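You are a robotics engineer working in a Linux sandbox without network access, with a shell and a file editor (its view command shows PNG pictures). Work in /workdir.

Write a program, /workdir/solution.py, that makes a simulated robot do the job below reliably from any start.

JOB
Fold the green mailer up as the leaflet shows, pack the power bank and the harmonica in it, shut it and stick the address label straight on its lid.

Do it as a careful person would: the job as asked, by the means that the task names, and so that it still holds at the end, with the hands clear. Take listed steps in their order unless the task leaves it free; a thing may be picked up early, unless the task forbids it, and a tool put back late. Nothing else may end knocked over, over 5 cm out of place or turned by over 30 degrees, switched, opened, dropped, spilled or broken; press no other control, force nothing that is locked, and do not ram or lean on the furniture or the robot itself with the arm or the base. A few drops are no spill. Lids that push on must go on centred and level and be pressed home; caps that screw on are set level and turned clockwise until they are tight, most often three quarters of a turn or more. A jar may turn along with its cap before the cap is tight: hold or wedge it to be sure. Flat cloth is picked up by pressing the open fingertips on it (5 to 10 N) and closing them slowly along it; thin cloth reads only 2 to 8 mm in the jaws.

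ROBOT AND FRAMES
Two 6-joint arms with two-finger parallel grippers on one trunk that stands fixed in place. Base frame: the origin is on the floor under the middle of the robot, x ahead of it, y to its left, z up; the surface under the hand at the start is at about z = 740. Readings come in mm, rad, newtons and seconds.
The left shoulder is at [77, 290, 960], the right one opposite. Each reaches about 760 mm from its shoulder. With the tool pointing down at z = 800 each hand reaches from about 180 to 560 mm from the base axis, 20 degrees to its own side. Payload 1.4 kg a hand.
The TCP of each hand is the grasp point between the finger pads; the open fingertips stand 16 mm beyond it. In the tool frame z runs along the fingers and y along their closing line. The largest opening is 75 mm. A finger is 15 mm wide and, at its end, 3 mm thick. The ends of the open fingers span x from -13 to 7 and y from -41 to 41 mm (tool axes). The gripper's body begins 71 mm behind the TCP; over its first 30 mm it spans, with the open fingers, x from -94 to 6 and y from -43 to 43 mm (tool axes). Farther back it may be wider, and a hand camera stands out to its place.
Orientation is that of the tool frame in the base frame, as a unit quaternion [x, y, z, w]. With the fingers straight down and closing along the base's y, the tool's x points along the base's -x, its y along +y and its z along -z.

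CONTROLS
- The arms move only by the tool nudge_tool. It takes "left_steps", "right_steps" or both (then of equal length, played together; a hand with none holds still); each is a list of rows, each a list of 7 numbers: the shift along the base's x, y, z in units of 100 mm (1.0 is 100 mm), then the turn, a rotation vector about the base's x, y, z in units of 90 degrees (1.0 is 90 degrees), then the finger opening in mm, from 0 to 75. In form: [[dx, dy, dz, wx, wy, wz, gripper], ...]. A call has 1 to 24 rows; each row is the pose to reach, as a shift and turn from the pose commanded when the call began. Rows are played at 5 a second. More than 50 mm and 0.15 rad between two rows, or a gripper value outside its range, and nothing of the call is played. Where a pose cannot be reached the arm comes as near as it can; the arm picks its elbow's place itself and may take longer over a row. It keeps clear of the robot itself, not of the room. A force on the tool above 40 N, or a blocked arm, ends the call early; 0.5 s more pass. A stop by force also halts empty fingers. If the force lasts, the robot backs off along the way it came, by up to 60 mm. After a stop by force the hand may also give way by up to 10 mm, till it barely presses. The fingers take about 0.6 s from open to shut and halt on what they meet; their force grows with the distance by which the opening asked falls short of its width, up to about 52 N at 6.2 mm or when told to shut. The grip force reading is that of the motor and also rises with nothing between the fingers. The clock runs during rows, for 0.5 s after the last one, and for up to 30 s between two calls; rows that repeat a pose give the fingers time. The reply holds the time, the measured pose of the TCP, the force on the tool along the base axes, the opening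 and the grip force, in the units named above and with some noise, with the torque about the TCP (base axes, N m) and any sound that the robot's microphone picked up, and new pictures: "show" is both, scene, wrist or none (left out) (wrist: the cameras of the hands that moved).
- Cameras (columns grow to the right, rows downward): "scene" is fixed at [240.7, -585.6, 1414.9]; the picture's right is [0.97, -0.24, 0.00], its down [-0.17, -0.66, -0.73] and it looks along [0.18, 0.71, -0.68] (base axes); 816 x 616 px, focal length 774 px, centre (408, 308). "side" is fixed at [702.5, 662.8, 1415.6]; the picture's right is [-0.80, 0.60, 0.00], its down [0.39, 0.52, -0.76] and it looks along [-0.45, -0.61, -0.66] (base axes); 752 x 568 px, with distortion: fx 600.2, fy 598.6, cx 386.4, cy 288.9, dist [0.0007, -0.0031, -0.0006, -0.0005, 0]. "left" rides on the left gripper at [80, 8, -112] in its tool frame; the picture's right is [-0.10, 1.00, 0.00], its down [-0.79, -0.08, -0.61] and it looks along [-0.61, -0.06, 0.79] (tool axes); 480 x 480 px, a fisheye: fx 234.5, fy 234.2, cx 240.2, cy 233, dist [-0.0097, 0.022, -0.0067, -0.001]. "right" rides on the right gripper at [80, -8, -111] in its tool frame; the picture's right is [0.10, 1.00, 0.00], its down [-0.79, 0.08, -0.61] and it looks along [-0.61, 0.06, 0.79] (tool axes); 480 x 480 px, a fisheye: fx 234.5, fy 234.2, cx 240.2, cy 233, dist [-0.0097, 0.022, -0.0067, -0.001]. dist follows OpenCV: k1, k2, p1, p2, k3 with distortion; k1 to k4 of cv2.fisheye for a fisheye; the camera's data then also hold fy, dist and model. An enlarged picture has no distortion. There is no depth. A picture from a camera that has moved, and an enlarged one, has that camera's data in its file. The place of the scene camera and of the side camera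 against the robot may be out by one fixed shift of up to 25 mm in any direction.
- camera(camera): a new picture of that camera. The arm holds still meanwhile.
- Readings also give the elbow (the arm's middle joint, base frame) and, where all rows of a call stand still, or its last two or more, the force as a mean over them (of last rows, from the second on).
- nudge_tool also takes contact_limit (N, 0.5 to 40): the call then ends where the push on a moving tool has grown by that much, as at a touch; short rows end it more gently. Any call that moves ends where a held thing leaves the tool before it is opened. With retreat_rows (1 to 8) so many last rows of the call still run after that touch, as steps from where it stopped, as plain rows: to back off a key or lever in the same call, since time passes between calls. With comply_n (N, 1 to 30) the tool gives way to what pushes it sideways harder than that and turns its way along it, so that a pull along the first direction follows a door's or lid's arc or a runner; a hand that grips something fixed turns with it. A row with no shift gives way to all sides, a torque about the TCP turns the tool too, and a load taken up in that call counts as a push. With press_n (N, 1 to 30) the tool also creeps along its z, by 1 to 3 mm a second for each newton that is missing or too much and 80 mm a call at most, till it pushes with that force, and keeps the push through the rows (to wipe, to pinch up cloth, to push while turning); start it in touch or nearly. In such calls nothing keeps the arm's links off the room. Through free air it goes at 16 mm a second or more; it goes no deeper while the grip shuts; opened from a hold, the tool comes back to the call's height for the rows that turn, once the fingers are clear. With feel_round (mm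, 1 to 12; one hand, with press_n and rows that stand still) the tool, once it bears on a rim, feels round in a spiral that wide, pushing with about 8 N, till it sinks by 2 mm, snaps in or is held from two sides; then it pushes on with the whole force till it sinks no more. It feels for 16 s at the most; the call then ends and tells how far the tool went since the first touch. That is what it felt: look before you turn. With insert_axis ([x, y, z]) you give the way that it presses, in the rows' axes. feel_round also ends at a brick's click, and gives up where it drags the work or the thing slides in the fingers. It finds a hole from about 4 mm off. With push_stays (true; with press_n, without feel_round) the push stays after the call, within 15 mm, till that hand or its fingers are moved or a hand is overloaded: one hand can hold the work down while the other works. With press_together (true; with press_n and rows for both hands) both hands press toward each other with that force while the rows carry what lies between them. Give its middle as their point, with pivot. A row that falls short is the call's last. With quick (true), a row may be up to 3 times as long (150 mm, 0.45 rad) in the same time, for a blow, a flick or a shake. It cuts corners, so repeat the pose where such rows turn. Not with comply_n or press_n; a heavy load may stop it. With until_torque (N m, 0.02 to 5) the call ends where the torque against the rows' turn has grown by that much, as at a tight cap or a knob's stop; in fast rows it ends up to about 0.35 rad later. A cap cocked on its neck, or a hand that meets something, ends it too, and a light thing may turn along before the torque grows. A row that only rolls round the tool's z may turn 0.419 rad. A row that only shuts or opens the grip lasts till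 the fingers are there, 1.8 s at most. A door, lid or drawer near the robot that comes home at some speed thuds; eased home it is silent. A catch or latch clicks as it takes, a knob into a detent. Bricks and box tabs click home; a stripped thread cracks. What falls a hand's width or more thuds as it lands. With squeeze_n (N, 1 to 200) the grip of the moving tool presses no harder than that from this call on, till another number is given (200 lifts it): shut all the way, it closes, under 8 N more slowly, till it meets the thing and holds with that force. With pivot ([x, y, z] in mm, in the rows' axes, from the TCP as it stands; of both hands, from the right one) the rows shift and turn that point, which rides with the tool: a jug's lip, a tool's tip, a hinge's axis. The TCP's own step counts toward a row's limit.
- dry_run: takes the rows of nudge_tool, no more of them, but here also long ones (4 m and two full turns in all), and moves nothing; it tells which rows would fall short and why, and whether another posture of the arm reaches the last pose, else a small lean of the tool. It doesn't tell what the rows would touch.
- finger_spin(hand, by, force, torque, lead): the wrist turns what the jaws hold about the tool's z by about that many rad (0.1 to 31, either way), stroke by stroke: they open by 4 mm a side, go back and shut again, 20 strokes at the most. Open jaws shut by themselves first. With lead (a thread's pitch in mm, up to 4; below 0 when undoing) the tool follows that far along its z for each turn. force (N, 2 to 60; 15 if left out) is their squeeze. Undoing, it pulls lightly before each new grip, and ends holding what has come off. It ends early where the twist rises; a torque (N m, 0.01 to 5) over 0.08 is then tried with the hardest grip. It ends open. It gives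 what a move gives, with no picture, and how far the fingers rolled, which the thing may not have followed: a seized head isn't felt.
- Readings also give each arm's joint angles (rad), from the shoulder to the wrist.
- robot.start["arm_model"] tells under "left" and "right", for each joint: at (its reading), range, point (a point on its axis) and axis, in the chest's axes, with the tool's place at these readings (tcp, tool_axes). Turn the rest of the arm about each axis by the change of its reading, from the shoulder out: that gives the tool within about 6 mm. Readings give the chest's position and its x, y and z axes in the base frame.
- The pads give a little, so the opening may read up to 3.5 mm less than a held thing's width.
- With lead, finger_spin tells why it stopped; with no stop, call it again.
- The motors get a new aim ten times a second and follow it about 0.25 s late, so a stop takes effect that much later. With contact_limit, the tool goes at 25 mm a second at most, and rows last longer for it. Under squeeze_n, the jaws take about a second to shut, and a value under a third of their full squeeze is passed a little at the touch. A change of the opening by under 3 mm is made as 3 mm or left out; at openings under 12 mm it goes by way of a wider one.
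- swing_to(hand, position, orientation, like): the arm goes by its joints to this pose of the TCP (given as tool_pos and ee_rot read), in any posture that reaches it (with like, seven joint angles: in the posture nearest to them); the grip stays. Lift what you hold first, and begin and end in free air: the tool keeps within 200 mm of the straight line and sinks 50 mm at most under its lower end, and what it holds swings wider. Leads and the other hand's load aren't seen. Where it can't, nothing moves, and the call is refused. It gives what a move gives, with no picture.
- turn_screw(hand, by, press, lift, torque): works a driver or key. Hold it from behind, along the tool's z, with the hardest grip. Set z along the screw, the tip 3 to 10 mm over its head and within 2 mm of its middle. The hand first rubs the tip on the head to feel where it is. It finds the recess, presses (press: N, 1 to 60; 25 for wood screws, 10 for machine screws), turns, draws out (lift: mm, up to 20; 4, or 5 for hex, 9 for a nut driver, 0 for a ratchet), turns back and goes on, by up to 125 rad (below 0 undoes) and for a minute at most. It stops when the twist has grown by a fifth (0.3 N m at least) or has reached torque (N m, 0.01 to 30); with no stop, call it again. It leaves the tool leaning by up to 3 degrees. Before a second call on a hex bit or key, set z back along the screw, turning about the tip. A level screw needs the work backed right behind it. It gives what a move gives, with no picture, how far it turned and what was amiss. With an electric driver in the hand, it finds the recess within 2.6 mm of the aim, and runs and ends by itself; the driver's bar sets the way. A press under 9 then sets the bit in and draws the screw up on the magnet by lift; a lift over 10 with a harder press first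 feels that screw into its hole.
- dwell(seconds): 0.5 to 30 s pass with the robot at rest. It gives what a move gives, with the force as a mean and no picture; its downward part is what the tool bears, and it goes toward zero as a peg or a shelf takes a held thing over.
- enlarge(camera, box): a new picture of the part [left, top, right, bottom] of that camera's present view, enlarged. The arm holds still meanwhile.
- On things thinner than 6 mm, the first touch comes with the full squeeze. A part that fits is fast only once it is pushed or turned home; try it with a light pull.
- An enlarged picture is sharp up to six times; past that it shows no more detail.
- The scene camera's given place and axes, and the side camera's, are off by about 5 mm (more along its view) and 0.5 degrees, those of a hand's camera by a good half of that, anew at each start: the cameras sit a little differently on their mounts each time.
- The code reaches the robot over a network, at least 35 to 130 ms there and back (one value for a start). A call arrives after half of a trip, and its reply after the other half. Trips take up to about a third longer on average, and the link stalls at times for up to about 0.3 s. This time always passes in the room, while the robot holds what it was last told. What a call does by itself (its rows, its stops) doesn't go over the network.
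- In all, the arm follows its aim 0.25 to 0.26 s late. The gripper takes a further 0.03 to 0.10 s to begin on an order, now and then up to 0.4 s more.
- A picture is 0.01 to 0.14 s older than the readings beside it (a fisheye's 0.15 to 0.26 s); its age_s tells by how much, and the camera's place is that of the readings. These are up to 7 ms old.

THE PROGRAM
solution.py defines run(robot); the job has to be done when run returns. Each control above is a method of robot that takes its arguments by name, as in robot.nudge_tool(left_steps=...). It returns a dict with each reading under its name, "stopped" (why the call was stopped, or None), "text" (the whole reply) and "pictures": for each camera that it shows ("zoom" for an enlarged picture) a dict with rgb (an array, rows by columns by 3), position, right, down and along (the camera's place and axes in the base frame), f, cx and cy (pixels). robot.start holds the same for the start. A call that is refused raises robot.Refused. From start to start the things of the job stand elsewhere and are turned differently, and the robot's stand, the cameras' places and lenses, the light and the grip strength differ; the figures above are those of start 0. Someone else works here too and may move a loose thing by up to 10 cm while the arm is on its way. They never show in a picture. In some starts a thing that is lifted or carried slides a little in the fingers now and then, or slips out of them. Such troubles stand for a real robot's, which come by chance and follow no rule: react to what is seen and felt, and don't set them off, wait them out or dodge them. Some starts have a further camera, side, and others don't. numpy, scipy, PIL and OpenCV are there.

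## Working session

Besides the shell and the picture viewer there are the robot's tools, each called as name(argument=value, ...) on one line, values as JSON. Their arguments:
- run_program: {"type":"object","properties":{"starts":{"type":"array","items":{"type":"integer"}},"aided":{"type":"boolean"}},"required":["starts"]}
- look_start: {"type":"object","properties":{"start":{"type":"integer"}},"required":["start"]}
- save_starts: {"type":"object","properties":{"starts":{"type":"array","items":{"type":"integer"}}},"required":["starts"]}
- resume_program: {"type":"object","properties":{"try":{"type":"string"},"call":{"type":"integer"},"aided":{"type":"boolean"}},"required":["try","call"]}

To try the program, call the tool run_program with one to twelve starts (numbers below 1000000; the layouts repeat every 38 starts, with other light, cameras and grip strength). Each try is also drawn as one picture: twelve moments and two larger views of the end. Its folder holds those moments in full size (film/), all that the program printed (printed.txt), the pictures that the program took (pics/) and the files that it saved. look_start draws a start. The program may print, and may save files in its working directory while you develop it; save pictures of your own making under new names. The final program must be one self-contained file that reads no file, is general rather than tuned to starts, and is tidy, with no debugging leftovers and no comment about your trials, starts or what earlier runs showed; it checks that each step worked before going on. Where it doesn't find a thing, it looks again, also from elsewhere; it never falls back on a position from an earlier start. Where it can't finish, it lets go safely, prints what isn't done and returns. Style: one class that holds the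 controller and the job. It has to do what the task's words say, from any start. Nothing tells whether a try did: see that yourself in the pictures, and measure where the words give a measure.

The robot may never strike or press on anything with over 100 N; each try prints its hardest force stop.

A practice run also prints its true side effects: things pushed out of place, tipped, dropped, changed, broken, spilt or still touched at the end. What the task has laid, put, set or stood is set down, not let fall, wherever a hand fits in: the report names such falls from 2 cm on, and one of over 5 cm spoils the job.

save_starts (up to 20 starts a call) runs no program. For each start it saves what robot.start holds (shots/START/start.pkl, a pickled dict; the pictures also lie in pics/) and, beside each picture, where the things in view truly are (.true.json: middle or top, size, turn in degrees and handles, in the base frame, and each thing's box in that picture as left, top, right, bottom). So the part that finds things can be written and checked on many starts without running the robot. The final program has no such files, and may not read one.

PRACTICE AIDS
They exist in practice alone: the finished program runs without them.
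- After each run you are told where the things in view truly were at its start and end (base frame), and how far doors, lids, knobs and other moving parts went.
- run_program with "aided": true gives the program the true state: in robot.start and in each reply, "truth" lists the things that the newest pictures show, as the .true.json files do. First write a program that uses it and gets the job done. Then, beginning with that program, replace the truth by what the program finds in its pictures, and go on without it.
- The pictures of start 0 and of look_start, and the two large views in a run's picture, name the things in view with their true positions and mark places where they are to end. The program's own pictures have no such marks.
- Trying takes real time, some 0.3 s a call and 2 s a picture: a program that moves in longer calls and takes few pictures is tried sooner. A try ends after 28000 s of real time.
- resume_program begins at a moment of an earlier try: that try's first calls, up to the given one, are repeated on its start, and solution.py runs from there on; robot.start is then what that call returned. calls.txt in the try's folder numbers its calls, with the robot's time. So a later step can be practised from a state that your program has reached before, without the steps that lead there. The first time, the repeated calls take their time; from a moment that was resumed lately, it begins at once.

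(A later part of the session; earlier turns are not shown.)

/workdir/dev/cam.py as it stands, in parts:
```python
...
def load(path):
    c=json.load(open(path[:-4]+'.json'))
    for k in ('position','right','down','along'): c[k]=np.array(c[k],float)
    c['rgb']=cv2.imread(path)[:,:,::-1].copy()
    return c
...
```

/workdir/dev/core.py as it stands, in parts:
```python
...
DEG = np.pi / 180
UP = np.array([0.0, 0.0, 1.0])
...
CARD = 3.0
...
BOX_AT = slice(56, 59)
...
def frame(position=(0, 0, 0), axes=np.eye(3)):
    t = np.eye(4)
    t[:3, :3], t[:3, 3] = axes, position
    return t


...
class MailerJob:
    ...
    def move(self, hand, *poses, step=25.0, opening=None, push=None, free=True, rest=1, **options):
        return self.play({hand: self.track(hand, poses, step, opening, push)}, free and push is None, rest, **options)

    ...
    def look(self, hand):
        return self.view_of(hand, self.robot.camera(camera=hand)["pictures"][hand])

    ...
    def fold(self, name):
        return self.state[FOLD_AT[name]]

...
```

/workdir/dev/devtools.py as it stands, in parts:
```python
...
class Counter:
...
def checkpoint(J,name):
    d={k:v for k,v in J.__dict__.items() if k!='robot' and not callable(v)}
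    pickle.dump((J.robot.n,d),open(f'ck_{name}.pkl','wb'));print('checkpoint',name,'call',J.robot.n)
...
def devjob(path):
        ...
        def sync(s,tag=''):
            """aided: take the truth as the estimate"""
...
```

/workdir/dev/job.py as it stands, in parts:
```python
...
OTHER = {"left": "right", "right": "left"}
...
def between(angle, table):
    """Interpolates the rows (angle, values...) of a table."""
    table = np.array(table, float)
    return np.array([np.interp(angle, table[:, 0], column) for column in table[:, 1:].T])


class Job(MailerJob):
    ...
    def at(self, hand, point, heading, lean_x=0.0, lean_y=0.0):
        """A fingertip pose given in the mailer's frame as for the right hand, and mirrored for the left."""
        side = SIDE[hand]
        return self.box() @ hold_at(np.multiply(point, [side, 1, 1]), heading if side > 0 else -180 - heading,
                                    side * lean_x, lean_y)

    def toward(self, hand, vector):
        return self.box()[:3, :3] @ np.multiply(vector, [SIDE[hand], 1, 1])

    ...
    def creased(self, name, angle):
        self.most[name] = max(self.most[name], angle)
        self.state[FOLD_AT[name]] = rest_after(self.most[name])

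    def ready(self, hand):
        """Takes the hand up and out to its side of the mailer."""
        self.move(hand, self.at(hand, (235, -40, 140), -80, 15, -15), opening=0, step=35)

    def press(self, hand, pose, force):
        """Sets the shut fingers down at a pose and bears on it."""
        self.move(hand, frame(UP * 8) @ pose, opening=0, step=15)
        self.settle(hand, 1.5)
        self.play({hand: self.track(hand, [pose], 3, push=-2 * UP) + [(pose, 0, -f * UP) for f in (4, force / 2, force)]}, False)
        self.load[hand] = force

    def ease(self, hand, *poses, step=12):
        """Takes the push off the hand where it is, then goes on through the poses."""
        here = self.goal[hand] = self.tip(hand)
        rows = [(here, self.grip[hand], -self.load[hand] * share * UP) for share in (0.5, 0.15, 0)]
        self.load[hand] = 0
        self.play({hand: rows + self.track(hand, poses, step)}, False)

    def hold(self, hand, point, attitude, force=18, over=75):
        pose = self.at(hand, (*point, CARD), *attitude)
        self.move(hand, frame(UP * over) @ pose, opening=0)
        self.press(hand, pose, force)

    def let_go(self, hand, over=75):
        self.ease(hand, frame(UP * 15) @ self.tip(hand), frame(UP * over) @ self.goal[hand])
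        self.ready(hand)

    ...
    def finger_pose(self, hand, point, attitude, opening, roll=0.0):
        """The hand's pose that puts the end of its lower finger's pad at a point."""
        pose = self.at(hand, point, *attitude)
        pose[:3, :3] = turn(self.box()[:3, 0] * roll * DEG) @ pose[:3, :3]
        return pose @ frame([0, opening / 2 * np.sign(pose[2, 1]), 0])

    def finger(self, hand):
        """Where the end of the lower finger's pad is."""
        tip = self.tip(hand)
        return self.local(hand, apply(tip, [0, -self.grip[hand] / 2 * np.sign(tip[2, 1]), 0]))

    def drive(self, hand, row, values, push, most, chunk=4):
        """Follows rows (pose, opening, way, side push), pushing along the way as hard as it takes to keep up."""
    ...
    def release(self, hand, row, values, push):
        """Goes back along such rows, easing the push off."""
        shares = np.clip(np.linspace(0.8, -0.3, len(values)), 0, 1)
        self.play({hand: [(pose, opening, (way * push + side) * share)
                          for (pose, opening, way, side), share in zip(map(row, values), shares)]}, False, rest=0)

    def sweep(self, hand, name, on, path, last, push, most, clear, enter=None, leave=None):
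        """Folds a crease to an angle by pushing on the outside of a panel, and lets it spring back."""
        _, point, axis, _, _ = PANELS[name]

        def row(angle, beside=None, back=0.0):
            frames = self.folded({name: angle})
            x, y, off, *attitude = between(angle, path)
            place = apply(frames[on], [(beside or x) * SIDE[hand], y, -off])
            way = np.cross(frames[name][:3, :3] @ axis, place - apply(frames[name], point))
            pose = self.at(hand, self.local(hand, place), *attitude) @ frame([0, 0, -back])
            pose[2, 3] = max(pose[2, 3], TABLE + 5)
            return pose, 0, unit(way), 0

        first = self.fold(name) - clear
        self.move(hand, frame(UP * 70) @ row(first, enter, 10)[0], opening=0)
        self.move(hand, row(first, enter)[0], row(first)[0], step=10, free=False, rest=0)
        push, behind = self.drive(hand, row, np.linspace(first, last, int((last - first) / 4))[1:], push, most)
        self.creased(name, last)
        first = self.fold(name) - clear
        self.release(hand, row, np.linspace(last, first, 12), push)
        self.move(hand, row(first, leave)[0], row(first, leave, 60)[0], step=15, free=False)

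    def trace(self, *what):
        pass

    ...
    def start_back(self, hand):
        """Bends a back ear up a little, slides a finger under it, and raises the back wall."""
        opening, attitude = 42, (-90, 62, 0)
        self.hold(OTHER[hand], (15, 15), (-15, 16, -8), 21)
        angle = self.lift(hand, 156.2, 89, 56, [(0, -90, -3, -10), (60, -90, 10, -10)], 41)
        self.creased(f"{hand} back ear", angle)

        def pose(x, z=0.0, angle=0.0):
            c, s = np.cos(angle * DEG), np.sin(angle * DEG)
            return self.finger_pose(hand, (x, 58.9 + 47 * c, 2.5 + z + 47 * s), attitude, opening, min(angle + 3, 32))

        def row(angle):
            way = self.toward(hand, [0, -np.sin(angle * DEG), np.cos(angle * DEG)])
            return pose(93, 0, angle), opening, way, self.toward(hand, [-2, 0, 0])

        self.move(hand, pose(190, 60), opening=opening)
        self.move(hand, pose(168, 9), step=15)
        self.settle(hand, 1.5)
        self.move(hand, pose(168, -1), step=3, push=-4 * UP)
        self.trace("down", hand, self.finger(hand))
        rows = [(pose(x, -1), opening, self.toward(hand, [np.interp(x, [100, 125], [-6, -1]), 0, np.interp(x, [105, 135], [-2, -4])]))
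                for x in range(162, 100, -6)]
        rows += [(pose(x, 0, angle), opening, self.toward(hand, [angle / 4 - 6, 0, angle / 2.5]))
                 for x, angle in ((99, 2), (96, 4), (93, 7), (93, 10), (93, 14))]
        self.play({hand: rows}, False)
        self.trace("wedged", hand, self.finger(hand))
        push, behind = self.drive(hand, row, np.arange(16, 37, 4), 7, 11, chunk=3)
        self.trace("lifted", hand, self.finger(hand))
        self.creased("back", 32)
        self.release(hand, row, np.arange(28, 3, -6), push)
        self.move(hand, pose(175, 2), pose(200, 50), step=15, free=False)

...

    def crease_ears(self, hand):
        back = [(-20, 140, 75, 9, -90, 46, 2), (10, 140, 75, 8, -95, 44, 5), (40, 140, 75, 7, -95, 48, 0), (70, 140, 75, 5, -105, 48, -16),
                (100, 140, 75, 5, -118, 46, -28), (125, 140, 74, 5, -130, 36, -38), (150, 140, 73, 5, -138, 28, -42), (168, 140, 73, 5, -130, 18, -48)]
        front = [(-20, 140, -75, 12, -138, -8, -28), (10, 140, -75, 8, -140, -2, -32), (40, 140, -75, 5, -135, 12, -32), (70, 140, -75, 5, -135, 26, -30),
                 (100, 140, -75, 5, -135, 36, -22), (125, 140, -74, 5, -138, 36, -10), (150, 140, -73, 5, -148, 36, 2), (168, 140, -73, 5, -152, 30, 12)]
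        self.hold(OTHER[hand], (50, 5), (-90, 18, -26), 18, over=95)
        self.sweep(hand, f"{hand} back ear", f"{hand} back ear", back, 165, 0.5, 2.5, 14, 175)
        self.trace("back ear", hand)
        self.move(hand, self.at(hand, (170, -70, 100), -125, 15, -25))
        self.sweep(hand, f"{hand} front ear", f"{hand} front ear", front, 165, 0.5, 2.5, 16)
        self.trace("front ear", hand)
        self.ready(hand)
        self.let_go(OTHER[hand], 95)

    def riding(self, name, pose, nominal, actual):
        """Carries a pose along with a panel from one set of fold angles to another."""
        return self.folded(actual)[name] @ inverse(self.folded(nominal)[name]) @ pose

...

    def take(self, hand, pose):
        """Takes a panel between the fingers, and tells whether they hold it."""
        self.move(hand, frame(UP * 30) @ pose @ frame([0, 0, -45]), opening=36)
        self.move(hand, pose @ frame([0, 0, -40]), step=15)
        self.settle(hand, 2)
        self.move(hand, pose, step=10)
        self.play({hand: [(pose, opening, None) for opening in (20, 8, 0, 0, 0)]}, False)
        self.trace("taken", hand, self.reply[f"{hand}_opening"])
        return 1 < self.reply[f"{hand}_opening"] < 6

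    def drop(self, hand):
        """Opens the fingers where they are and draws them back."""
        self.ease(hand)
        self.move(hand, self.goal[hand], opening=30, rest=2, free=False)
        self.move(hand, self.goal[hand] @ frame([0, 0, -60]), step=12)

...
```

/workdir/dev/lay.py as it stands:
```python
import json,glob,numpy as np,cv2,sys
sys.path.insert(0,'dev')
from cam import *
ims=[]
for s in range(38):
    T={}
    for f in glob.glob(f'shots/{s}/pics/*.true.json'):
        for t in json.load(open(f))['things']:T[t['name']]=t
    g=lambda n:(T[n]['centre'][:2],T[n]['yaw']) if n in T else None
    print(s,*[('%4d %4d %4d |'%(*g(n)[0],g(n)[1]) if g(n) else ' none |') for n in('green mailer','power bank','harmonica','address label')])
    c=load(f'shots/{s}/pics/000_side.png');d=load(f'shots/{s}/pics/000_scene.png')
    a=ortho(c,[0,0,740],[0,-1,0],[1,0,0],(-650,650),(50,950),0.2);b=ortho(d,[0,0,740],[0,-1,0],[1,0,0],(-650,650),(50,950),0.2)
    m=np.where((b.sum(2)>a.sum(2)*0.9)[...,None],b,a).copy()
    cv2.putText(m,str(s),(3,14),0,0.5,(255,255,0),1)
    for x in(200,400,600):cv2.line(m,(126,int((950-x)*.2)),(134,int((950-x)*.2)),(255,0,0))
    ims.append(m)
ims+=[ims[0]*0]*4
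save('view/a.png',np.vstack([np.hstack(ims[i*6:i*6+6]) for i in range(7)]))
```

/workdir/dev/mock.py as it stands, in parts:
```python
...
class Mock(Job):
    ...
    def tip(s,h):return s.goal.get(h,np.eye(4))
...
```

resume_program(try="runs/043_start29", call=232, aided=true)

```text
start 29: the program ran to its end; ended at 499 s after 50 calls; force stops 0; side effects: parcel front is still touched; picture: runs/047_start29/film.png
truly, at the start (base frame, mm): green mailer middle [404.0, -6.0, 741.0], turned -78.0 degrees; power bank middle [446.0, 327.0, 749.0], turned -57.0 degrees; green mailer inside top [408.0, -6.0, 743.0], turned -78.0 degrees; harmonica middle [325.0, 286.0, 749.0], turned -133.0 degrees; address label middle [359.0, -351.0, 815.0], turned -85.0 degrees; green mailer right front ear middle [345.0, -148.0, 741.0], turned to -0.0 degrees (shut 90.0, open 0.0); green mailer left inner wall middle [364.0, 186.0, 741.0], turned to 0.0 degrees (shut 90.0, open 0.0); green mailer left wall top middle [370.0, 155.0, 741.0], turned to 0.0 degrees (shut 90.0, open 0.0); green mailer front wall middle [318.0, -24.0, 741.0], turned to 0.0 degrees (shut 90.0, open 0.0); green mailer left outer wall middle [377.0, 123.0, 741.0], turned to -0.0 degrees (shut 90.0, open 0.0); green mailer right outer wall middle [431.0, -136.0, 741.0], turned to -0.0 degrees (shut 90.0, open 0.0); green mailer right wall top middle [438.0, -168.0, 741.0], turned to 0.0 degrees (shut 90.0, open 0.0); green mailer left back ear middle [463.0, 135.0, 741.0], turned to 0.0 degrees (shut 90.0, open 0.0); green mailer right inner wall middle [445.0, -199.0, 741.0], turned to 0.0 degrees (shut 90.0, open 0.0); green mailer left front ear middle [293.0, 99.0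, 741.0], turned to -0.0 degrees (shut 90.0, open 0.0); green mailer right back ear middle [515.0, -112.0, 741.0], turned to 0.0 degrees (shut 90.0, open 0.0)
truly, at the end (base frame, mm): green mailer middle [388.0, -17.0, 742.0], turned -86.0 degrees; power bank middle [446.0, 327.0, 749.0], turned -57.0 degrees; green mailer inside top [392.0, -16.0, 743.0], turned -86.0 degrees; harmonica middle [325.0, 286.0, 749.0], turned -133.0 degrees; address label middle [359.0, -351.0, 815.0], turned -85.0 degrees; green mailer right front ear middle [361.0, -119.0, 769.0], turned to 89.6 degrees (shut 90.0, open 0.0); green mailer front wall middle [329.0, -20.0, 770.0], turned to 89.6 degrees (shut 90.0, open 0.0); green mailer right outer wall middle [396.0, -149.0, 742.0], turned to 0.3 degrees (shut 90.0, open 0.0); green mailer right back ear middle [433.0, -116.0, 774.0], turned to 85.2 degrees (shut 90.0, open 0.0); green mailer right wall top middle [398.0, -181.0, 742.0], turned to 0.3 degrees (shut 90.0, open 0.0); green mailer back wall middle [453.0, -13.0, 770.0], turned to 78.2 degrees (shut 90.0, open 0.0); green mailer left wall top middle [379.0, 123.0, 790.0], turned to 30.4 degrees (shut 90.0, open 0.0); green mailer right inner wall middle [400.0, -213.0, 742.0], turned to 0.0 degrees (shut 90.0, open 0.0); green mailer right lid wing middle [469.0, -123.0, 858.0], turned to 24.5 degrees (shut 90.0, open 0.0); green mailer left inner wall middle [381.0, 100.0, 809.0], turned to 65.1 degrees (shut 90.0, open 0.0); green mailer left front ear middle [349.0, 81.0, 769.0], turned to 90.2 degrees (shut 90.0, open 0.0)
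truly, parts that move: green mailer right front ear turns from 90 (shut) to 0 (open) degrees: -0 at the start, -0 to 89.6 on the way, 89.6 at the end; green mailer left inner wall turns from 90 (shut) to 0 (open) degrees: 0 at the start, -0.3 to 116.3 on the way, 65.1 at the end; green mailer left wall top turns from 90 (shut) to 0 (open) degrees: 0 at the start, -0.5 to 60.3 on the way, 30.4 at the end; green mailer front wall turns from 90 (shut) to 0 (open) degrees: 0 at the start, 0 to 89.6 on the way, 89.6 at the end; green mailer left outer wall turns from 90 (shut) to 0 (open) degrees: -0 at the start, -0 to 90.5 on the way, 55.3 at the end; green mailer right outer wall turns from 90 (shut) to 0 (open) degrees: -0 at the start, -0 to 0.3 on the way, 0.3 at the end; green mailer right wall top turns from 90 (shut) to 0 (open) degrees: 0 at the start, 0 to 0.3 on the way, 0.3 at the end; green mailer left back ear turns from 90 (shut) to 0 (open) degrees: 0 at the start, 0 to 99.6 on the way, 79.2 at the end
#239 taken 2.6 err [-1.4  2.7  0.7] {Rfrontear:90,front:69,Rbackear:85,back:60,Lfrontear:90,box:(2,4,1,0)}
#244 taken 2.2 err [-1.5  1.8  0.8] {Lbackear:76,Rfrontear:90,front:88,Lfrontear:90,back:58,Rbackear:85,box:(3,3,1,0)}
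#245 back up err [-0.4  0.3 -2.2] {Lbackear:87,Lfrontear:90,Rfrontear:90,front:88,Rbackear:85,back:92,box:(2,2,1,0)}
up #251 [392.0, -9.0, 742.0] -86.0 0 {'Rfront ear': 89.6, 'front': 88.5, 'Rback ear': 85.2, 'back': 79.5, 'Rwing': 24.6, 'Lfront ear': 90.1}
#252 box up err [ 0.6 -3.2 -1.9] {Rfrontear:90,front:73,Rbackear:85,back:75,Lfrontear:90,Rwing:25,lid:-18,box:(6,-7,0,17)}
#258 under err [ 3.4 -1.9 -2.8] {Rfrontear:90,front:73,Rbackear:85,Lfrontear:90,Lbackear:78,back:74,box:(8,-9,-1,18)}
#259 box down err [ 4.6 -5.4  0.4] {Linner:3,Rfrontear:90,front:90,Ltop:4,Louter:6,Rbackear:85,Lfrontear:90,Lbackear:78,back:74,box:(8,-5,0,0)}
checkpoint down call 259
   18 -1.0 1.0 {Linner:7,Rfrontear:90,Ltop:8,front:90,Louter:15,Rbackear:85,Lfrontear:90,Lbackear:78,back:74,box:(8,-5,0,0)};   34 -0.9 0.8 {Linner:8,Ltop:9,Louter:27};   50 -0.9 0.7 {Louter:40};   66 0.1 0.5 {Linner:7,Ltop:8,Louter:54};   82 0.8 0.5 {Linner:6,Ltop:7,Louter:70,Lbackear:83};   98 -1.7 0.7 {Ltop:6,Louter:85,Lbackear:88};   114 1.3 0.4 {Linner:7,Ltop:8,Louter:90,Lbackear:91};   130 2.8 0.6 {Linner:13,Ltop:20,Lbackear:92};   146 -0.0 1.1 {Linner:14,Ltop:43,Lbackear:95};   162 1.7 1.1 {Ltop:60,Lbackear:100};   178 3.5 1.4 {Ltop:58,Linner:36,Lbackear:99};   194 4.1 2.1 {Linner:59,Ltop:49,Lbackear:97};   210 6.2 2.8 {Linner:74,Ltop:46,Lbackear:95};   226 10.1 3.9 {Linner:96,Ltop:38,Lfrontear:91,Lbackear:93,back:75};   242 13.6 5.7 {Linner:108,Ltop:33,Lfrontear:90,Lbackear:91};   258 17.7 6.0 {Linner:115,Ltop:34,Lbackear:89,back:76};#276 rolled err [-10.6   5.3  17.7] {Linner:115,Ltop:34,Louter:90,Lfrontear:90,Lbackear:89,Rfrontear:90,front:90,Rbackear:85,back:76,box:(8,-5,0,0)}
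#278 pinched 18.7 0 err [-12.0   6.0  19.4] {Ltop:41,Linner:116,Louter:90,Lfrontear:90,Lbackear:90,Rfrontear:90,front:89,Rbackear:85,back:78,box:(8,-5,0,0)}
side #282 [388.0, -17.0, 742.0] -86.0 0 {'Rfront ear': 89.6, 'front': 89.6, 'Rback ear': 85.2, 'back': 78.2, 'Ltop': 30.4, 'Rwing': 24.5, 'Linner': 65.1, 'Lfront ear': 90.2}
checkpoint f call 282
```

```bash
cd /workdir; python3 - <<'E'
s=open('dev/job.py').read()
i=s.index('        push, behind = self.drive(hand, row, np.arange(16, 37, 4), 7, 11, chunk=3)');j=s.index('    def crease_ears(self, hand):')
s=s[:i]+'''        push, behind = self.drive(hand, row, np.arange(16, 73, 4), 7, 11, chunk=3)
        self.trace("lifted", hand, self.finger(hand))
        self.creased("back", 68)
        self.release(hand, row, np.arange(64, 20, -6), push)
        self.move(hand, pose(175, 2, 22), pose(190, 50, 22), step=15, free=False)
        self.ready(hand)
        self.let_go(OTHER[hand])

    def start_front(self, hand, place):
        """Rocks the mailer onto its lid, takes the raised front wall, carries it to a place and turns it up."""
        other, tilt = OTHER[hand], self.fold("back")

        def on_lid(angle):
            return self.riding("back", self.at(other, (50, 130, CARD), -60, 15, -25), {"back": 0}, {"back": angle})[:3, 3]

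        def pose(angle, raised=0.0):
            c, s = np.cos(angle * DEG), np.sin(angle * DEG)
            return self.at(hand, (66, -58.9 - 32 * c, raised + 1.5 + 32 * s), 0, 0, angle - 90)

        axes = self.at(other, (0, 0, 0), -60, 15, -25)[:3, :3]
        self.move(other, frame(on_lid(tilt + 10) + 30 * UP, axes), opening=0)
        self.move(other, *[frame(on_lid(angle), axes) for angle in np.linspace(tilt + 10, 12, 4)], step=10, free=False, rest=0)
        self.press(other, frame(on_lid(0), axes), 8)
        self.trace("tipped", other)
        tilt -= 3
        pinch = self.at(hand, (66, 58.9 - 150 * np.cos(tilt * DEG), 1.5 + 150 * np.sin(tilt * DEG)), 0, 0, -50)
        self.take(hand, pinch, 64)
        self.ease(other, frame(UP * 60) @ self.tip(other))
        self.ready(other)
        self.state[BOX_AT] = place
        self.move(hand, *[pose(angle, max(0, 85 - angle)) for angle in range(45, 116, 10)], step=8, push=-4 * UP)
        self.trace("turned", hand, self.finger(hand))
        self.creased("front", 110)
        self.move(hand, *[pose(angle) for angle in range(105, 59, -15)], step=10, free=False)
        self.drop(hand)

    def crease_front(self, hand):
        other = OTHER[hand]

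        def row(angle):
            c, s = np.cos(angle * DEG), np.sin(angle * DEG)
            attitude = between(angle, [(45, 0, 8, -40), (90, 0, 20, -32), (150, 0, 24, -22)])
            pose = self.at(hand, (62, -58.9 - 49 * c - 4 * s, 1.5 + 49 * s - 4 * c), *attitude)
            return pose, 0, self.toward(hand, [0, s, c]), 0

        self.hold(other, (45, 32), (-25, 28, -10), 20, over=80)
        self.trace("held", other)
        first = self.fold("front") - 22
        self.move(hand, frame(self.toward(hand, [0, -18, 50])) @ row(first)[0], opening=0)
        self.move(hand, frame(self.toward(hand, [0, -18, 0])) @ row(first)[0], row(first)[0], step=10)
        push, behind = self.drive(hand, row, np.linspace(first + 4, 162, 28), 0.5, 11)
        self.robot.dwell(seconds=5)
        self.trace("swept", hand, self.finger(hand))
        self.creased("front", 158)
        self.release(hand, row, np.arange(150, 65, -8), push)
        self.move(hand, frame(UP * 60) @ self.goal[hand], step=15)
        self.ready(hand)
        self.let_go(other, 80)

    def crease_back(self, hand):
        holder = OTHER[hand]
        path = [(0, 112, 185, 5, -90, 54, -12), (30, 76, 185, 5, -90, 54, -12), (90, 70, 185, 5, -90, 52, -8),
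                (125, 70, 114, 5, -90, 40, -5), (170, 65, 106, 5, -90, 30, 0)]
        self.hold(holder, (195, 0), (-90, 20, -10), 20)
        self.sweep(hand, "back", "lid", path, 162, 1, 12, 16, 156, 156, wait=5)
        self.ready(hand)
        self.let_go(holder)

'''+s[j:]
s=s.replace("clear, enter=None, leave=None):","clear, enter=None, leave=None, wait=0):").replace('''        self.creased(name, last)
        first = self.fold(name) - clear
''','''        if wait:
            self.robot.dwell(seconds=wait)
        self.trace("swept", hand, push, behind)
        self.creased(name, last - 3)
        first = self.fold(name) - clear
''')
s=s.replace("def take(self, hand, pose):","def take(self, hand, pose, opening=36):").replace("@ frame([0, 0, -45]), opening=36)","@ frame([0, 0, -45]), opening=opening)").replace("[(pose, opening, None) for opening in (20, 8, 0, 0, 0)]","[(pose, opening * share, None) for share in (0.7, 0.45, 0.2, 0, 0, 0)]")
open('dev/job.py','w').write(s)
E
cat > dev/m1.py <<'E'
from mock import *
import job;job.checkpoint=lambda *a:0
for x in(340,):
    print(x);J=Mock(x);J.reply=dict(J.reply,text='')
    class R:
        def dwell(s,**k):pass
    J.robot=R()
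    J.start_back('left');J.start_front('right',(410,0,-90));J.crease_front('right');J.crease_back('right')
E
cd dev; python3 m1.py | grep -v feeder; cd ..; cat runs/031_start29/solution.py | head -20
cat > solution.py <<'E'
import sys
sys.path.insert(0,'/workdir/dev')
from job import *
from devtools import *
def run(robot):
    J=devjob('/workdir/runs/019_start29/ck_can.pkl')(robot)
    J.quiet=True
    J.start_back('left');J.look('left');J.sync('back');checkpoint(J,'a')
    J.start_front('right',(415,0,-90));J.ready('right');J.look('left');J.sync('front');checkpoint(J,'a2')
    J.crease_front('right');J.look('left');J.sync('front');checkpoint(J,'b')
    J.crease_back('right');J.look('left');J.sync('back');checkpoint(J,'c')
E
```

```text
340
  start_back:196 l:left back ear -6 ([-2,29,-45],[92,105,20])
  start_back:201/release:139 l:left back ear -8 ([-2,29,-45],[83,91,40])
  start_back:201/release:139 l:left wing -2 ([-33,27,-36],[83,95,37])
  start_front:219 l:lid -4 ([-27,4,-28],[50,128,18])
  start_front:220/press:59 l:back 3 ([2,-4,-28],[50,130,11])
  start_front:220/press:61 l:back 0 ([0,-6,-36],[50,130,6])
import sys
sys.path.insert(0,'/workdir/dev')
from job import *
from devtools import *
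def run(robot):
    J=devjob('/workdir/runs/019_start29/ck_can.pkl')(robot)
    for h in HANDS:J.ready(h)
    J.look('left')
    J.start_back('left');J.sync('started');checkpoint(J,'a')
    if J.fold('back')<5:return
    J.crease_back('left');J.ready('right');J.look('left');J.ready('left');J.sync('back');checkpoint(J,'b')
    if J.fold('back')<75:return
    J.crease_front('right');J.sync('front');checkpoint(J,'c')Traceback (most recent call last):
  File "/workdir/dev/m1.py", line 8, in <module>
    J.start_back('left');J.start_front('right',(410,0,-90));J.crease_front('right');J.crease_back('right')
                         ~~~~~~~~~~~~~^^^^^^^^^^^^^^^^^^^^^
  File "/workdir/dev/job.py", line 224, in start_front
    self.take(hand, pinch, 64)
    ~~~~~~~~~^^^^^^^^^^^^^^^^^
  File "/workdir/dev/job.py", line 289, in take
    self.move(hand, frame(UP * 30) @ pose @ frame([0, 0, -45]), opening=opening)
    ~~~~~~~~~^^^^^^^^^^^^^^^^^^^^^^^^^^^^^^^^^^^^^^^^^^^^^^^^^^^^^^^^^^^^^^^^^^^
  File "/workdir/dev/core.py", line 404, in move
    return self.play({hand: self.track(hand, poses, step, opening, push)}, free and push is None, rest, **options)
           ~~~~~~~~~^^^^^^^^^^^^^^^^^^^^^^^^^^^^^^^^^^^^^^^^^^^^^^^^^^^^^^^^^^^^^^^^^^^^^^^^^^^^^^^^^^^^^^^^^^^^^^
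  File "/workdir/dev/mock.py", line 32, in play
    p2=s.leaned_clear(h,pose,op);rec('leaned',5-np.linalg.norm(turn_of(p2[:3,:3]@pose[:3,:3].T))/DEG,(h[0],np.round(s.local(h,pose[:3,3])).tolist()));q,miss=s.motors_for(h,p2,s.joints[h]);s.joints[h]=q;s.goal[h]=pose;s.grip[h]=op
  File "/workdir/dev/core.py", line 307, in leaned_clear
    raise Unfinished(f"the {hand} hand has no room at {np.round(pose[:3, 3])}")
core.Unfinished: the right hand has no room at [239.0 -78.0 876.0]
```

```bash
cd /workdir; python3 - <<'E'
import json,glob
names=set()
for f in glob.glob('shots/*/pics/*.true.json'):
    for t in json.load(open(f))['things']:
        if not t['name'].startswith('green mailer '):names.add(t['name'])
print(names)
E
cat dev/cam.py; python3 dev/lay.py > view/lay.txt
```

```text
{'address label', 'power bank', 'harmonica', 'label feeder', 'green mailer'}
import cv2,numpy as np,json
def load(path):
    c=json.load(open(path[:-4]+'.json'))
    for k in ('position','right','down','along'): c[k]=np.array(c[k],float)
    c['rgb']=cv2.imread(path)[:,:,::-1].copy()
    return c
def project(c,P):
    P=np.asarray(P,float)
    d=P-c['position']
    x=d@c['right'];y=d@c['down'];z=d@c['along']
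    f=c['f'];fy=c.get('fy',f)
    if c.get('model')=='fisheye':
        r=np.hypot(x,y)+1e-9;th=np.arctan2(r,z);k=c['dist']
        td=th*(1+k[0]*th**2+k[1]*th**4+k[2]*th**6+k[3]*th**8)
        return np.stack([c['cx']+f*td*x/r,c['cy']+fy*td*y/r],-1)
    x=x/z;y=y/z
    if c.get('model')=='radial':
        k1,k2,p1,p2,k3=c['dist'];r2=x*x+y*y;g=1+k1*r2+k2*r2*r2+k3*r2**3
        x,y=x*g+2*p1*x*y+p2*(r2+2*x*x),y*g+p1*(r2+2*y*y)+2*p2*x*y
    return np.stack([c['cx']+f*x,c['cy']+fy*y],-1)
def ortho(c,o,ex,ey,xr,yr,s):
    xs=np.arange(xr[0],xr[1],1/s);ys=np.arange(yr[1],yr[0],-1/s)
    X,Y=np.meshgrid(xs,ys)
    P=np.array(o)+X[...,None]*np.array(ex)+Y[...,None]*np.array(ey)
    uv=project(c,P).astype(np.float32)-0.5
    return cv2.remap(c['rgb'],uv[...,0],uv[...,1],cv2.INTER_CUBIC)
def save(p,im): cv2.imwrite(p,im[:,:,::-1] if im.ndim==3 else im)
```

View /workdir/view/a.png

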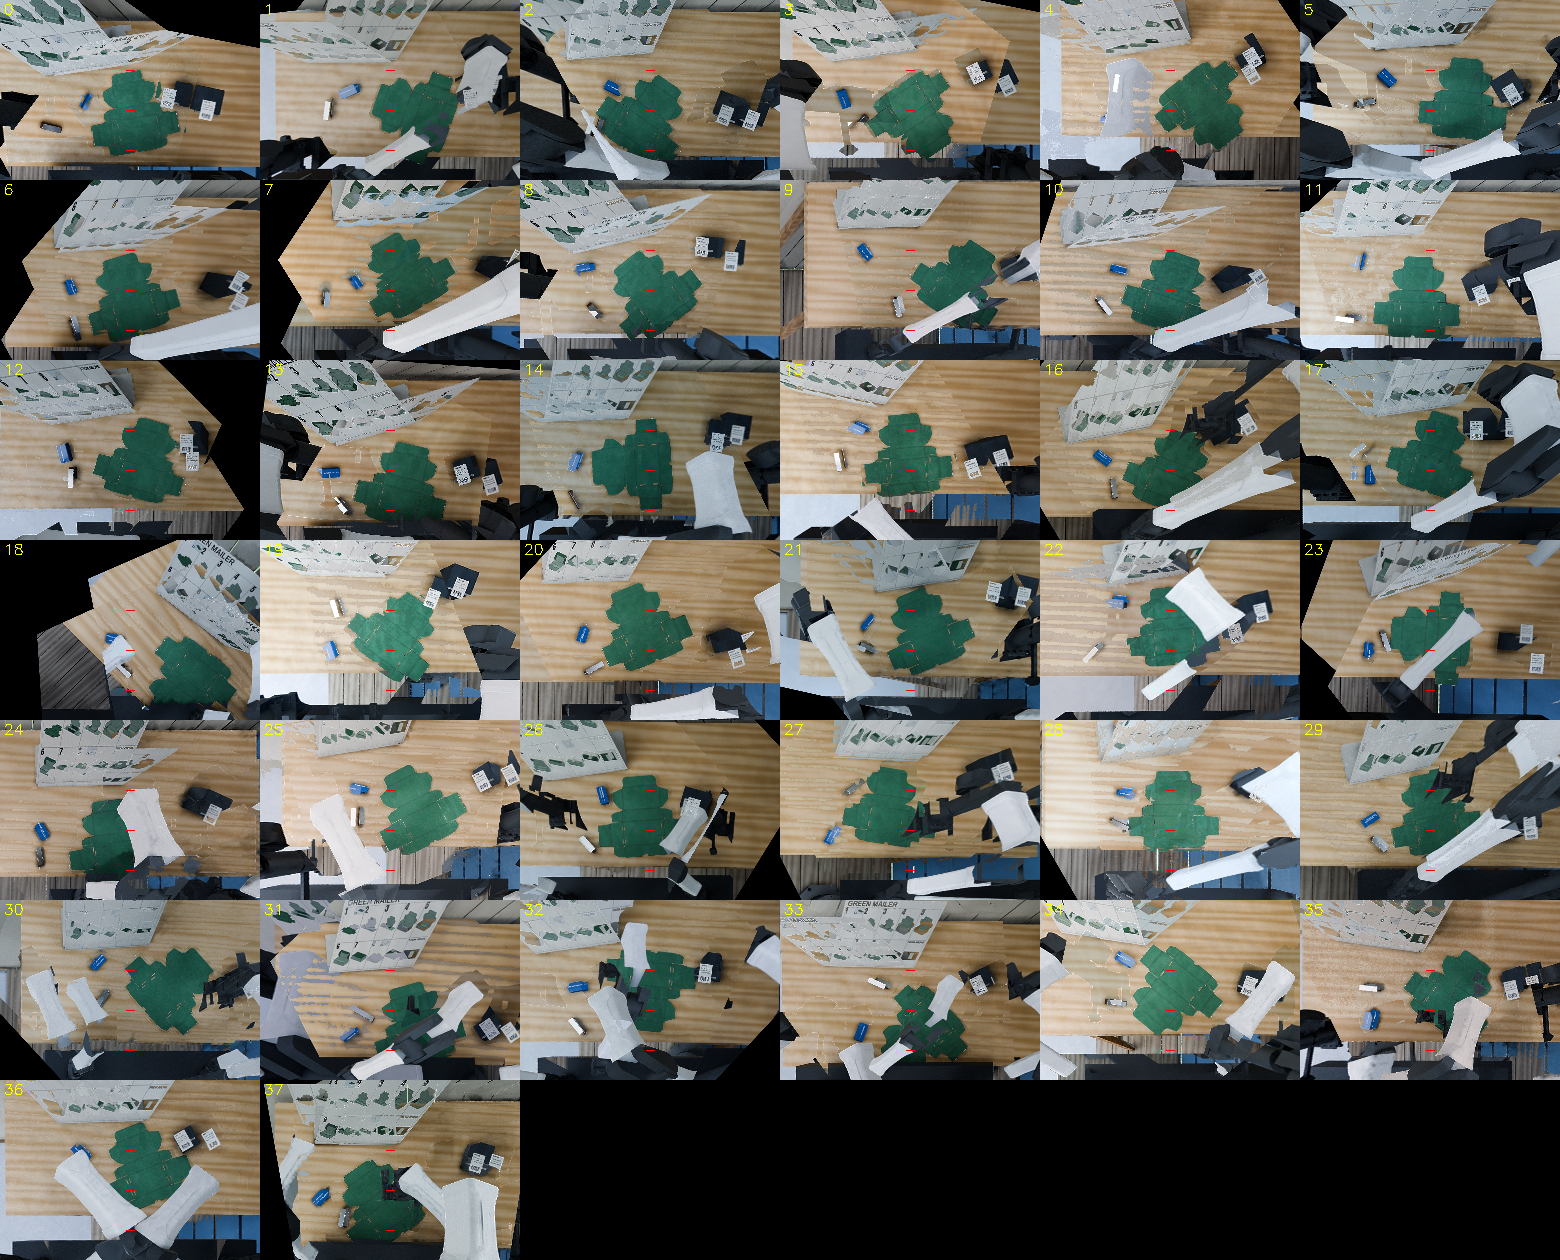

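```bash
cd /workdir; python3 - <<'E'
s=open('dev/job.py').read()
s=s.replace('''            return self.finger_pose(hand, (x, 58.9 + 47 * c, 2.5 + z + 47 * s), attitude, opening, min(angle + 3, 32))

        def row(angle):
            way = self.toward(hand, [0, -np.sin(angle * DEG), np.cos(angle * DEG)])
            return pose(93, 0, angle), opening, way, self.toward(hand, [-2, 0, 0])
''','''            off = np.interp(angle, [30, 90], [0, 7])
            return self.finger_pose(hand, (x, 58.9 + 47 * c + off * s, 2.5 + z + 47 * s - off * c), attitude, jaws(angle),
                                    np.interp(angle, [0, 29, 50, 95], [3, 32, 32, 0]))

        def jaws(angle):
            return np.interp(angle, [40, 80], [opening, 14])

        def row(angle):
            way = self.toward(hand, [0, -np.sin(angle * DEG), np.cos(angle * DEG)])
            return pose(90, 0, angle), jaws(angle), way, self.toward(hand, [-2, 0, 0])
''')
s=s.replace('''np.arange(16, 73, 4), 7, 11, chunk=3)
        self.trace("lifted", hand, self.finger(hand))
        self.creased("back", 68)
        self.release(hand, row, np.arange(64, 20, -6), push)
        self.move(hand, pose(175, 2, 22), pose(190, 50, 22), step=15, free=False)
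''','''np.arange(16, 97, 4), 7, 11, chunk=3)
        self.trace("lifted", hand, self.finger(hand))
        self.creased("back", 92)
        self.release(hand, row, np.arange(88, 30, -7), push)
        self.move(hand, pose(175, 2, 32), pose(190, 50, 32), step=15, free=False)
''').replace("self.hold(OTHER[hand], (15, 15), (-15, 16, -8), 21)","self.hold(OTHER[hand], (15, 2), (-15, 16, -12), 21)")
s=s.replace('''1.5 + 150 * np.sin(tilt * DEG)), 0, 0, -50)
        self.take(hand, pinch, 64)''','''1.5 + 150 * np.sin(tilt * DEG)), 0, 0, -32)
        self.take(hand, pinch, 48)''')
s=s.replace('''        self.state[BOX_AT] = place
        self.move(hand, *[pose(angle, max(0, 85 - angle)) for angle in range(45, 116, 10)], step=8, push=-4 * UP)
''','''        self.move(hand, pose(68, 50), pose(80, 22), step=8, free=False, rest=0)
        self.state[BOX_AT] = place
        self.move(hand, pose(85, 12), pose(95), pose(105), pose(115), step=8, push=-4 * UP)
''')
s=s.replace('''self.at(other, (50, 130, CARD), -60, 15, -25), {"back": 0}''','''self.at(other, (50, 150, CARD), -60, 15, -25), {"back": 0}''').replace("axes = self.at(other, (0, 0, 0), -60, 15, -25)[:3, :3]","axes = self.at(other, (0, 0, 0), -15, 20, -8)[:3, :3]")
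open('dev/job.py','w').write(s)
E
sed -i 's/in(340,)/in(325,)/;s/(410,0,-90)/(385,0,-90)/' dev/m1.py; cd dev; python3 m1.py | grep -v feeder
```

```text
325
  start_back:201 l:left back ear -6 ([-2,29,-45],[92,105,20])
  start_back:206/release:139 l:left wing -6 ([-33,25,-36],[81,84,49])
  start_front:224 l:lid -12 ([-19,12,-62],[50,142,37])
  start_front:224 l:tuck -10 ([-53,36,-81],[50,142,37])
  start_front:224 l:left wing -6 ([-4,36,-95],[50,145,29])
  start_front:237 r:front -3 ([2,4,-28],[66,-75,29])
  crease_front:249/hold:74 offset -1 ('l',[45,32,3])
  crease_front:252 leaned -3 ('r',[62.0,-119.0,77.0])
  crease_front:253 leaned -11 ('r',[62.0,-119.0,27.0])
  crease_front:253 r:platform 1 [62,-119,57]
  crease_front:254/drive:128 arms 2 [62,-14,20]
  crease_front:258/release:139 r:front 4 ([2,4,-28],[62,-39,47])
  crease_back:268/sweep:157 r:lid 3 ([-27,4,-28],[76,169,63])
  crease_back:268/sweep:157 r:right wing -9 ([-6,12,-62],[85,169,63])
  crease_back:268/sweep:158 r:lid -1 ([-15,4,-28],[74,140,98])
  crease_back:268/sweep:158 r:lid -4 ([-4,4,-28],[72,99,121])
  crease_back:268/sweep:158 r:right wing -12 ([-6,-12,-62],[71,81,126])
```

```bash
cd /workdir; sed -i "s/    J.quiet=True/    J.quiet=True\n    for h in HANDS:J.ready(h)\n    J.look('left');J.sync('flat')/" solution.py; cat solution.py
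```

```text
import sys
sys.path.insert(0,'/workdir/dev')
from job import *
from devtools import *
def run(robot):
    J=devjob('/workdir/runs/019_start29/ck_can.pkl')(robot)
    J.quiet=True
    for h in HANDS:J.ready(h)
    J.look('left');J.sync('flat')
    J.start_back('left');J.look('left');J.sync('back');checkpoint(J,'a')
    J.start_front('right',(415,0,-90));J.ready('right');J.look('left');J.sync('front');checkpoint(J,'a2')
    J.crease_front('right');J.look('left');J.sync('front');checkpoint(J,'b')
    J.crease_back('right');J.look('left');J.sync('back');checkpoint(J,'c')
```

resume_program(try="runs/019_start29", call=44, aided=true)

```text
start 29: the program ran to its end; ended at 295 s after 105 calls; force stops 0; side effects: none; picture: runs/048_start29/film.png
truly, at the start (base frame, mm): green mailer middle [404.0, -6.0, 741.0], turned -78.0 degrees; power bank middle [446.0, 327.0, 749.0], turned -57.0 degrees; green mailer inside top [408.0, -6.0, 743.0], turned -78.0 degrees; harmonica middle [325.0, 286.0, 749.0], turned -133.0 degrees; address label middle [359.0, -351.0, 815.0], turned -85.0 degrees; green mailer right front ear middle [345.0, -148.0, 741.0], turned to -0.0 degrees (shut 90.0, open 0.0); green mailer left inner wall middle [364.0, 186.0, 741.0], turned to 0.0 degrees (shut 90.0, open 0.0); green mailer left wall top middle [370.0, 155.0, 741.0], turned to 0.0 degrees (shut 90.0, open 0.0); green mailer front wall middle [318.0, -24.0, 741.0], turned to 0.0 degrees (shut 90.0, open 0.0); green mailer left outer wall middle [377.0, 123.0, 741.0], turned to -0.0 degrees (shut 90.0, open 0.0); green mailer right outer wall middle [431.0, -136.0, 741.0], turned to -0.0 degrees (shut 90.0, open 0.0); green mailer right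 wall top middle [438.0, -168.0, 741.0], turned to 0.0 degrees (shut 90.0, open 0.0); green mailer left back ear middle [463.0, 135.0, 741.0], turned to 0.0 degrees (shut 90.0, open 0.0); green mailer right inner wall middle [445.0, -199.0, 741.0], turned to 0.0 degrees (shut 90.0, open 0.0); green mailer left front ear middle [293.0, 99.0, 741.0], turned to -0.0 degrees (shut 90.0, open 0.0); green mailer right back ear middle [515.0, -112.0, 741.0], turned to 0.0 degrees (shut 90.0, open 0.0)
truly, at the end (base frame, mm): green mailer middle [360.0, 11.0, 763.0], turned -106.0 degrees; power bank middle [446.0, 327.0, 749.0], turned -57.0 degrees; green mailer inside top [364.0, 10.0, 763.0], turned -106.0 degrees; harmonica middle [325.0, 286.0, 749.0], turned -133.0 degrees; address label middle [359.0, -351.0, 815.0], turned -85.0 degrees; green mailer left front ear middle [337.0, 143.0, 816.0], turned to -39.2 degrees (shut 90.0, open 0.0); green mailer left inner wall middle [416.0, 199.0, 767.0], turned to 0.3 degrees (shut 90.0, open 0.0); green mailer left wall top middle [407.0, 169.0, 765.0], turned to -0.3 degrees (shut 90.0, open 0.0); label feeder middle [400.0, -347.0, 777.0], turned -85.0 degrees; green mailer right inner wall middle [306.0, -178.0, 764.0], turned to -0.1 degrees (shut 90.0, open 0.0); green mailer left outer wall middle [397.0, 138.0, 764.0], turned to 2.5 degrees (shut 90.0, open 0.0); green mailer right wall top middle [314.0, -148.0, 764.0], turned to -0.1 degrees (shut 90.0, open 0.0); green mailer right back ear middle [404.0, -133.0, 742.0], turned to 0.2 degrees (shut 90.0, open 0.0); green mailer right outer wall middle [323.0, -116.0, 763.0], turned to 0.7 degrees (shut 90.0, open 0.0); green mailer right front ear middle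 [271.0, -88.0, 817.0], turned to -39.1 degrees (shut 90.0, open 0.0); green mailer right lid wing middle [497.0, -133.0, 764.0], turned to 67.1 degrees (shut 90.0, open 0.0)
truly, parts that move: green mailer right front ear turns from 90 (shut) to 0 (open) degrees: -0 at the start, -71.5 to 0.7 on the way, -39.1 at the end; green mailer left inner wall turns from 90 (shut) to 0 (open) degrees: 0 at the start, -0.2 to 7.3 on the way, 0.3 at the end; green mailer left wall top turns from 90 (shut) to 0 (open) degrees: 0 at the start, -0.4 to 7.3 on the way, -0.3 at the end; green mailer front wall turns from 90 (shut) to 0 (open) degrees: 0 at the start, 0 to 158.9 on the way, 93.6 at the end; green mailer left outer wall turns from 90 (shut) to 0 (open) degrees: -0 at the start, -0.2 to 15.6 on the way, 2.5 at the end; green mailer right outer wall turns from 90 (shut) to 0 (open) degrees: -0 at the start, -0.3 to 0.7 on the way, 0.7 at the end; green mailer right wall top turns from 90 (shut) to 0 (open) degrees: 0 at the start, -0.1 to 0.1 on the way, -0.1 at the end; green mailer left back ear turns from 90 (shut) to 0 (open) degrees: 0 at the start, 0 to 38.6 on the way, 17.3 at the end
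flat #47 [403.0, -3.0, 742.0] -87.0 0 {}
#56 loaded [156.4  85.6   2.3] err [-2.3 -3.4  2.3] {}
#66 down [169.8 103.9   3.4] err [ 1.6 -1.6  1.8] {Lbackear:16}
#67 wedged [ 96.7 106.2  11.4] err [ 3.7  2.0 -2.3] {Lbackear:29,back:13}
#75 lifted [103.2  67.1  25.5] err [ 12.7   5.8 -24.8] {Lbackear:34,Lwing:-7,back:37,lid:-5,box:(6,-15,6,0)}
back #81 [388.0, -11.0, 741.0] -79.0 0 {'Rfront ear': 0.7, 'Router': 0.6, 'Lback ear': 17.3, 'back': 23.2}
checkpoint a call 81
#88 tipped err [ 1.8 -1.2  2.4] {back:22,Lbackear:17,front:23,box:(0,4,0,23)}
#92 taken 3.7 err [-2.4  5.8  7.7] {front:34,back:17,Lbackear:17,box:(-1,1,0,17)}
#96 turned [ 63.8 -38.7  30.2] err [-2.2  6.6 -0.3] {front:113,back:23,box:(0,9,0,0)}
front #102 [415.0, -3.0, 742.0] -89.0 0 {'Rfront ear': 0.7, 'Lback ear': 17.2, 'back': 21.8, 'front': 57.4}
checkpoint a2 call 102
#105 held err [ 4.8 -2.8 -1.0] {back:22,Lbackear:17,front:57,Lwing:-3}
#118 swept [ 61.4 -19.5  19.9] err [-0.6 -5.9 -0.5] {Rfrontear:-69,front:158,back:22,Lbackear:17,Lfrontear:-69}
front #124 [420.0, -3.0, 762.0] -89.0 20 {'Lfront ear': -39.1, 'Rfront ear': -39.1, 'Lback ear': 17.1, 'back': 1.1, 'front': 114.2}
checkpoint b call 124
#143 swept 0.0 -10.2 err [ 43.7   1.1 -11.6] {Rwing:116,Lfrontear:-39,Lbackear:17,back:21,front:93,box:(-17,-67,-18,0)}
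back #149 [360.0, 11.0, 763.0] -106.0 21 {'Lfront ear': -39.2, 'Louter': 2.5, 'Router': 0.7, 'Rfront ear': -39.1, 'Rwing': 67.1, 'back': 1.2, 'front': 113.1}
checkpoint c call 149
```

```bash
cat /workdir/runs/048_start29/printed.txt | head -c 1200
```

```text
flat #47 [403.0, -3.0, 742.0] -87.0 0 {}
#56 loaded [156.4  85.6   2.3] err [-2.3 -3.4  2.3] {}
#66 down [169.8 103.9   3.4] err [ 1.6 -1.6  1.8] {Lbackear:16}
#67 wedged [ 96.7 106.2  11.4] err [ 3.7  2.0 -2.3] {Lbackear:29,back:13}
#75 lifted [103.2  67.1  25.5] err [ 12.7   5.8 -24.8] {Lbackear:34,Lwing:-7,back:37,lid:-5,box:(6,-15,6,0)}
back #81 [388.0, -11.0, 741.0] -79.0 0 {'Rfront ear': 0.7, 'Router': 0.6, 'Lback ear': 17.3, 'back': 23.2}
checkpoint a call 81
#88 tipped err [ 1.8 -1.2  2.4] {back:22,Lbackear:17,front:23,box:(0,4,0,23)}
#92 taken 3.7 err [-2.4  5.8  7.7] {front:34,back:17,Lbackear:17,box:(-1,1,0,17)}
#96 turned [ 63.8 -38.7  30.2] err [-2.2  6.6 -0.3] {front:113,back:23,box:(0,9,0,0)}
front #102 [415.0, -3.0, 742.0] -89.0 0 {'Rfront ear': 0.7, 'Lback ear': 17.2, 'back': 21.8, 'front': 57.4}
checkpoint a2 call 102
#105 held err [ 4.8 -2.8 -1.0] {back:22,Lbackear:17,front:57,Lwing:-3}
#118 swept [ 61.4 -19.5  19.9] err [-0.6 -5.9 -0.5] {Rfrontear:-69,front:158,back:22,Lbackear:17,Lfrontear:-69}
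front #124 [420.0, -3.0, 762.0] -89.0 20 {'Lfront ear': -39.1, 'Rfront ear': -39.1, 'Lback ear': 17.1, 'back': 1.1, 'front': 114.2}
checkpoint b call 124
#143 swept 0.0 
```

```bash
cd /workdir
python3 - <<'E'
s=open('dev/job.py').read()
i=s.index("            off = np.interp(angle, [30, 90], [0, 7])");j=s.index("        self.move(hand, pose(190, 60), opening=opening)")
s=s[:i]+'''            return self.finger_pose(hand, (x, 58.9 + 47 * c, 2.5 + z + 47 * s), attitude, opening, min(angle + 3, 32))

        def row(angle):
            way = self.toward(hand, [0, -np.sin(angle * DEG), np.cos(angle * DEG)])
            return pose(93, 0, angle), opening, way, self.toward(hand, [-2, 0, 0])

'''+s[j:]
i=s.index("        push, behind = self.drive(hand, row, np.arange(16, 97, 4)");j=s.index("    def start_front(self, hand, place):")
s=s[:i]+'''        push, behind = self.drive(hand, row, np.arange(16, 41, 4), 7, 11, chunk=3)
        self.trace("lifted", hand, self.finger(hand))
        self.creased("back", 36)
        self.release(hand, row, np.arange(32, 3, -7), push)
        self.move(hand, pose(175, 2), pose(190, 40), step=15, free=False)

    def sweep_back(self, hand, angle, wait=0):
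        path = [(0, 110, 176, 5, -90, 54, -14), (30, 76, 176, 5, -90, 54, -14), (90, 70, 176, 5, -90, 52, -8),
                (125, 70, 114, 5, -90, 40, -5), (170, 65, 106, 5, -90, 30, 0)]
        self.sweep(hand, "back", "lid", path, angle, 1.5, 12, 14, 156, 156, wait)
        self.ready(hand)
        self.let_go(OTHER[hand], 85)

'''+s[j:]
i=s.index("    def crease_back(self, hand):");j=s.index("    def crease_ears(self, hand):")
s=s[:i]+'''    def crease_back(self, hand):
        self.hold(OTHER[hand], (195, 0), (-90, 20, -10), 20)
        self.sweep_back(hand, 162, 5)

'''+s[j:]
s=s.replace("np.linspace(first + 4, 162, 28)","np.linspace(first + 4, 159, 28)").replace('self.creased("front", 158)','self.creased("front", 160)')
open('dev/job.py','w').write(s)
E
cat > solution.py <<'E'
import sys
sys.path.insert(0,'/workdir/dev')
from job import *
from devtools import *
def run(robot):
    J=devjob('/workdir/runs/048_start29/ck_a.pkl')(robot)
    J.quiet=True;J.most['back']=50
    J.hold('right', (15, 2), (-15, 16, -12), 21)
    J.sweep_back('left',95);J.look('left');J.sync('back');checkpoint(J,'a')
    if J.fold('back')<35:return
    J.start_front('right',(400,0,-90));J.ready('right');J.look('left');J.sync('front');checkpoint(J,'a2')
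    if J.fold('front')<40:return
    J.crease_front('right');J.look('left');J.sync('front');checkpoint(J,'b')
    if J.fold('front')<80 or J.fold('back')<30:return
    J.crease_back('right');J.look('left');J.sync('back');checkpoint(J,'c')
E
```

```text
(no output)
```

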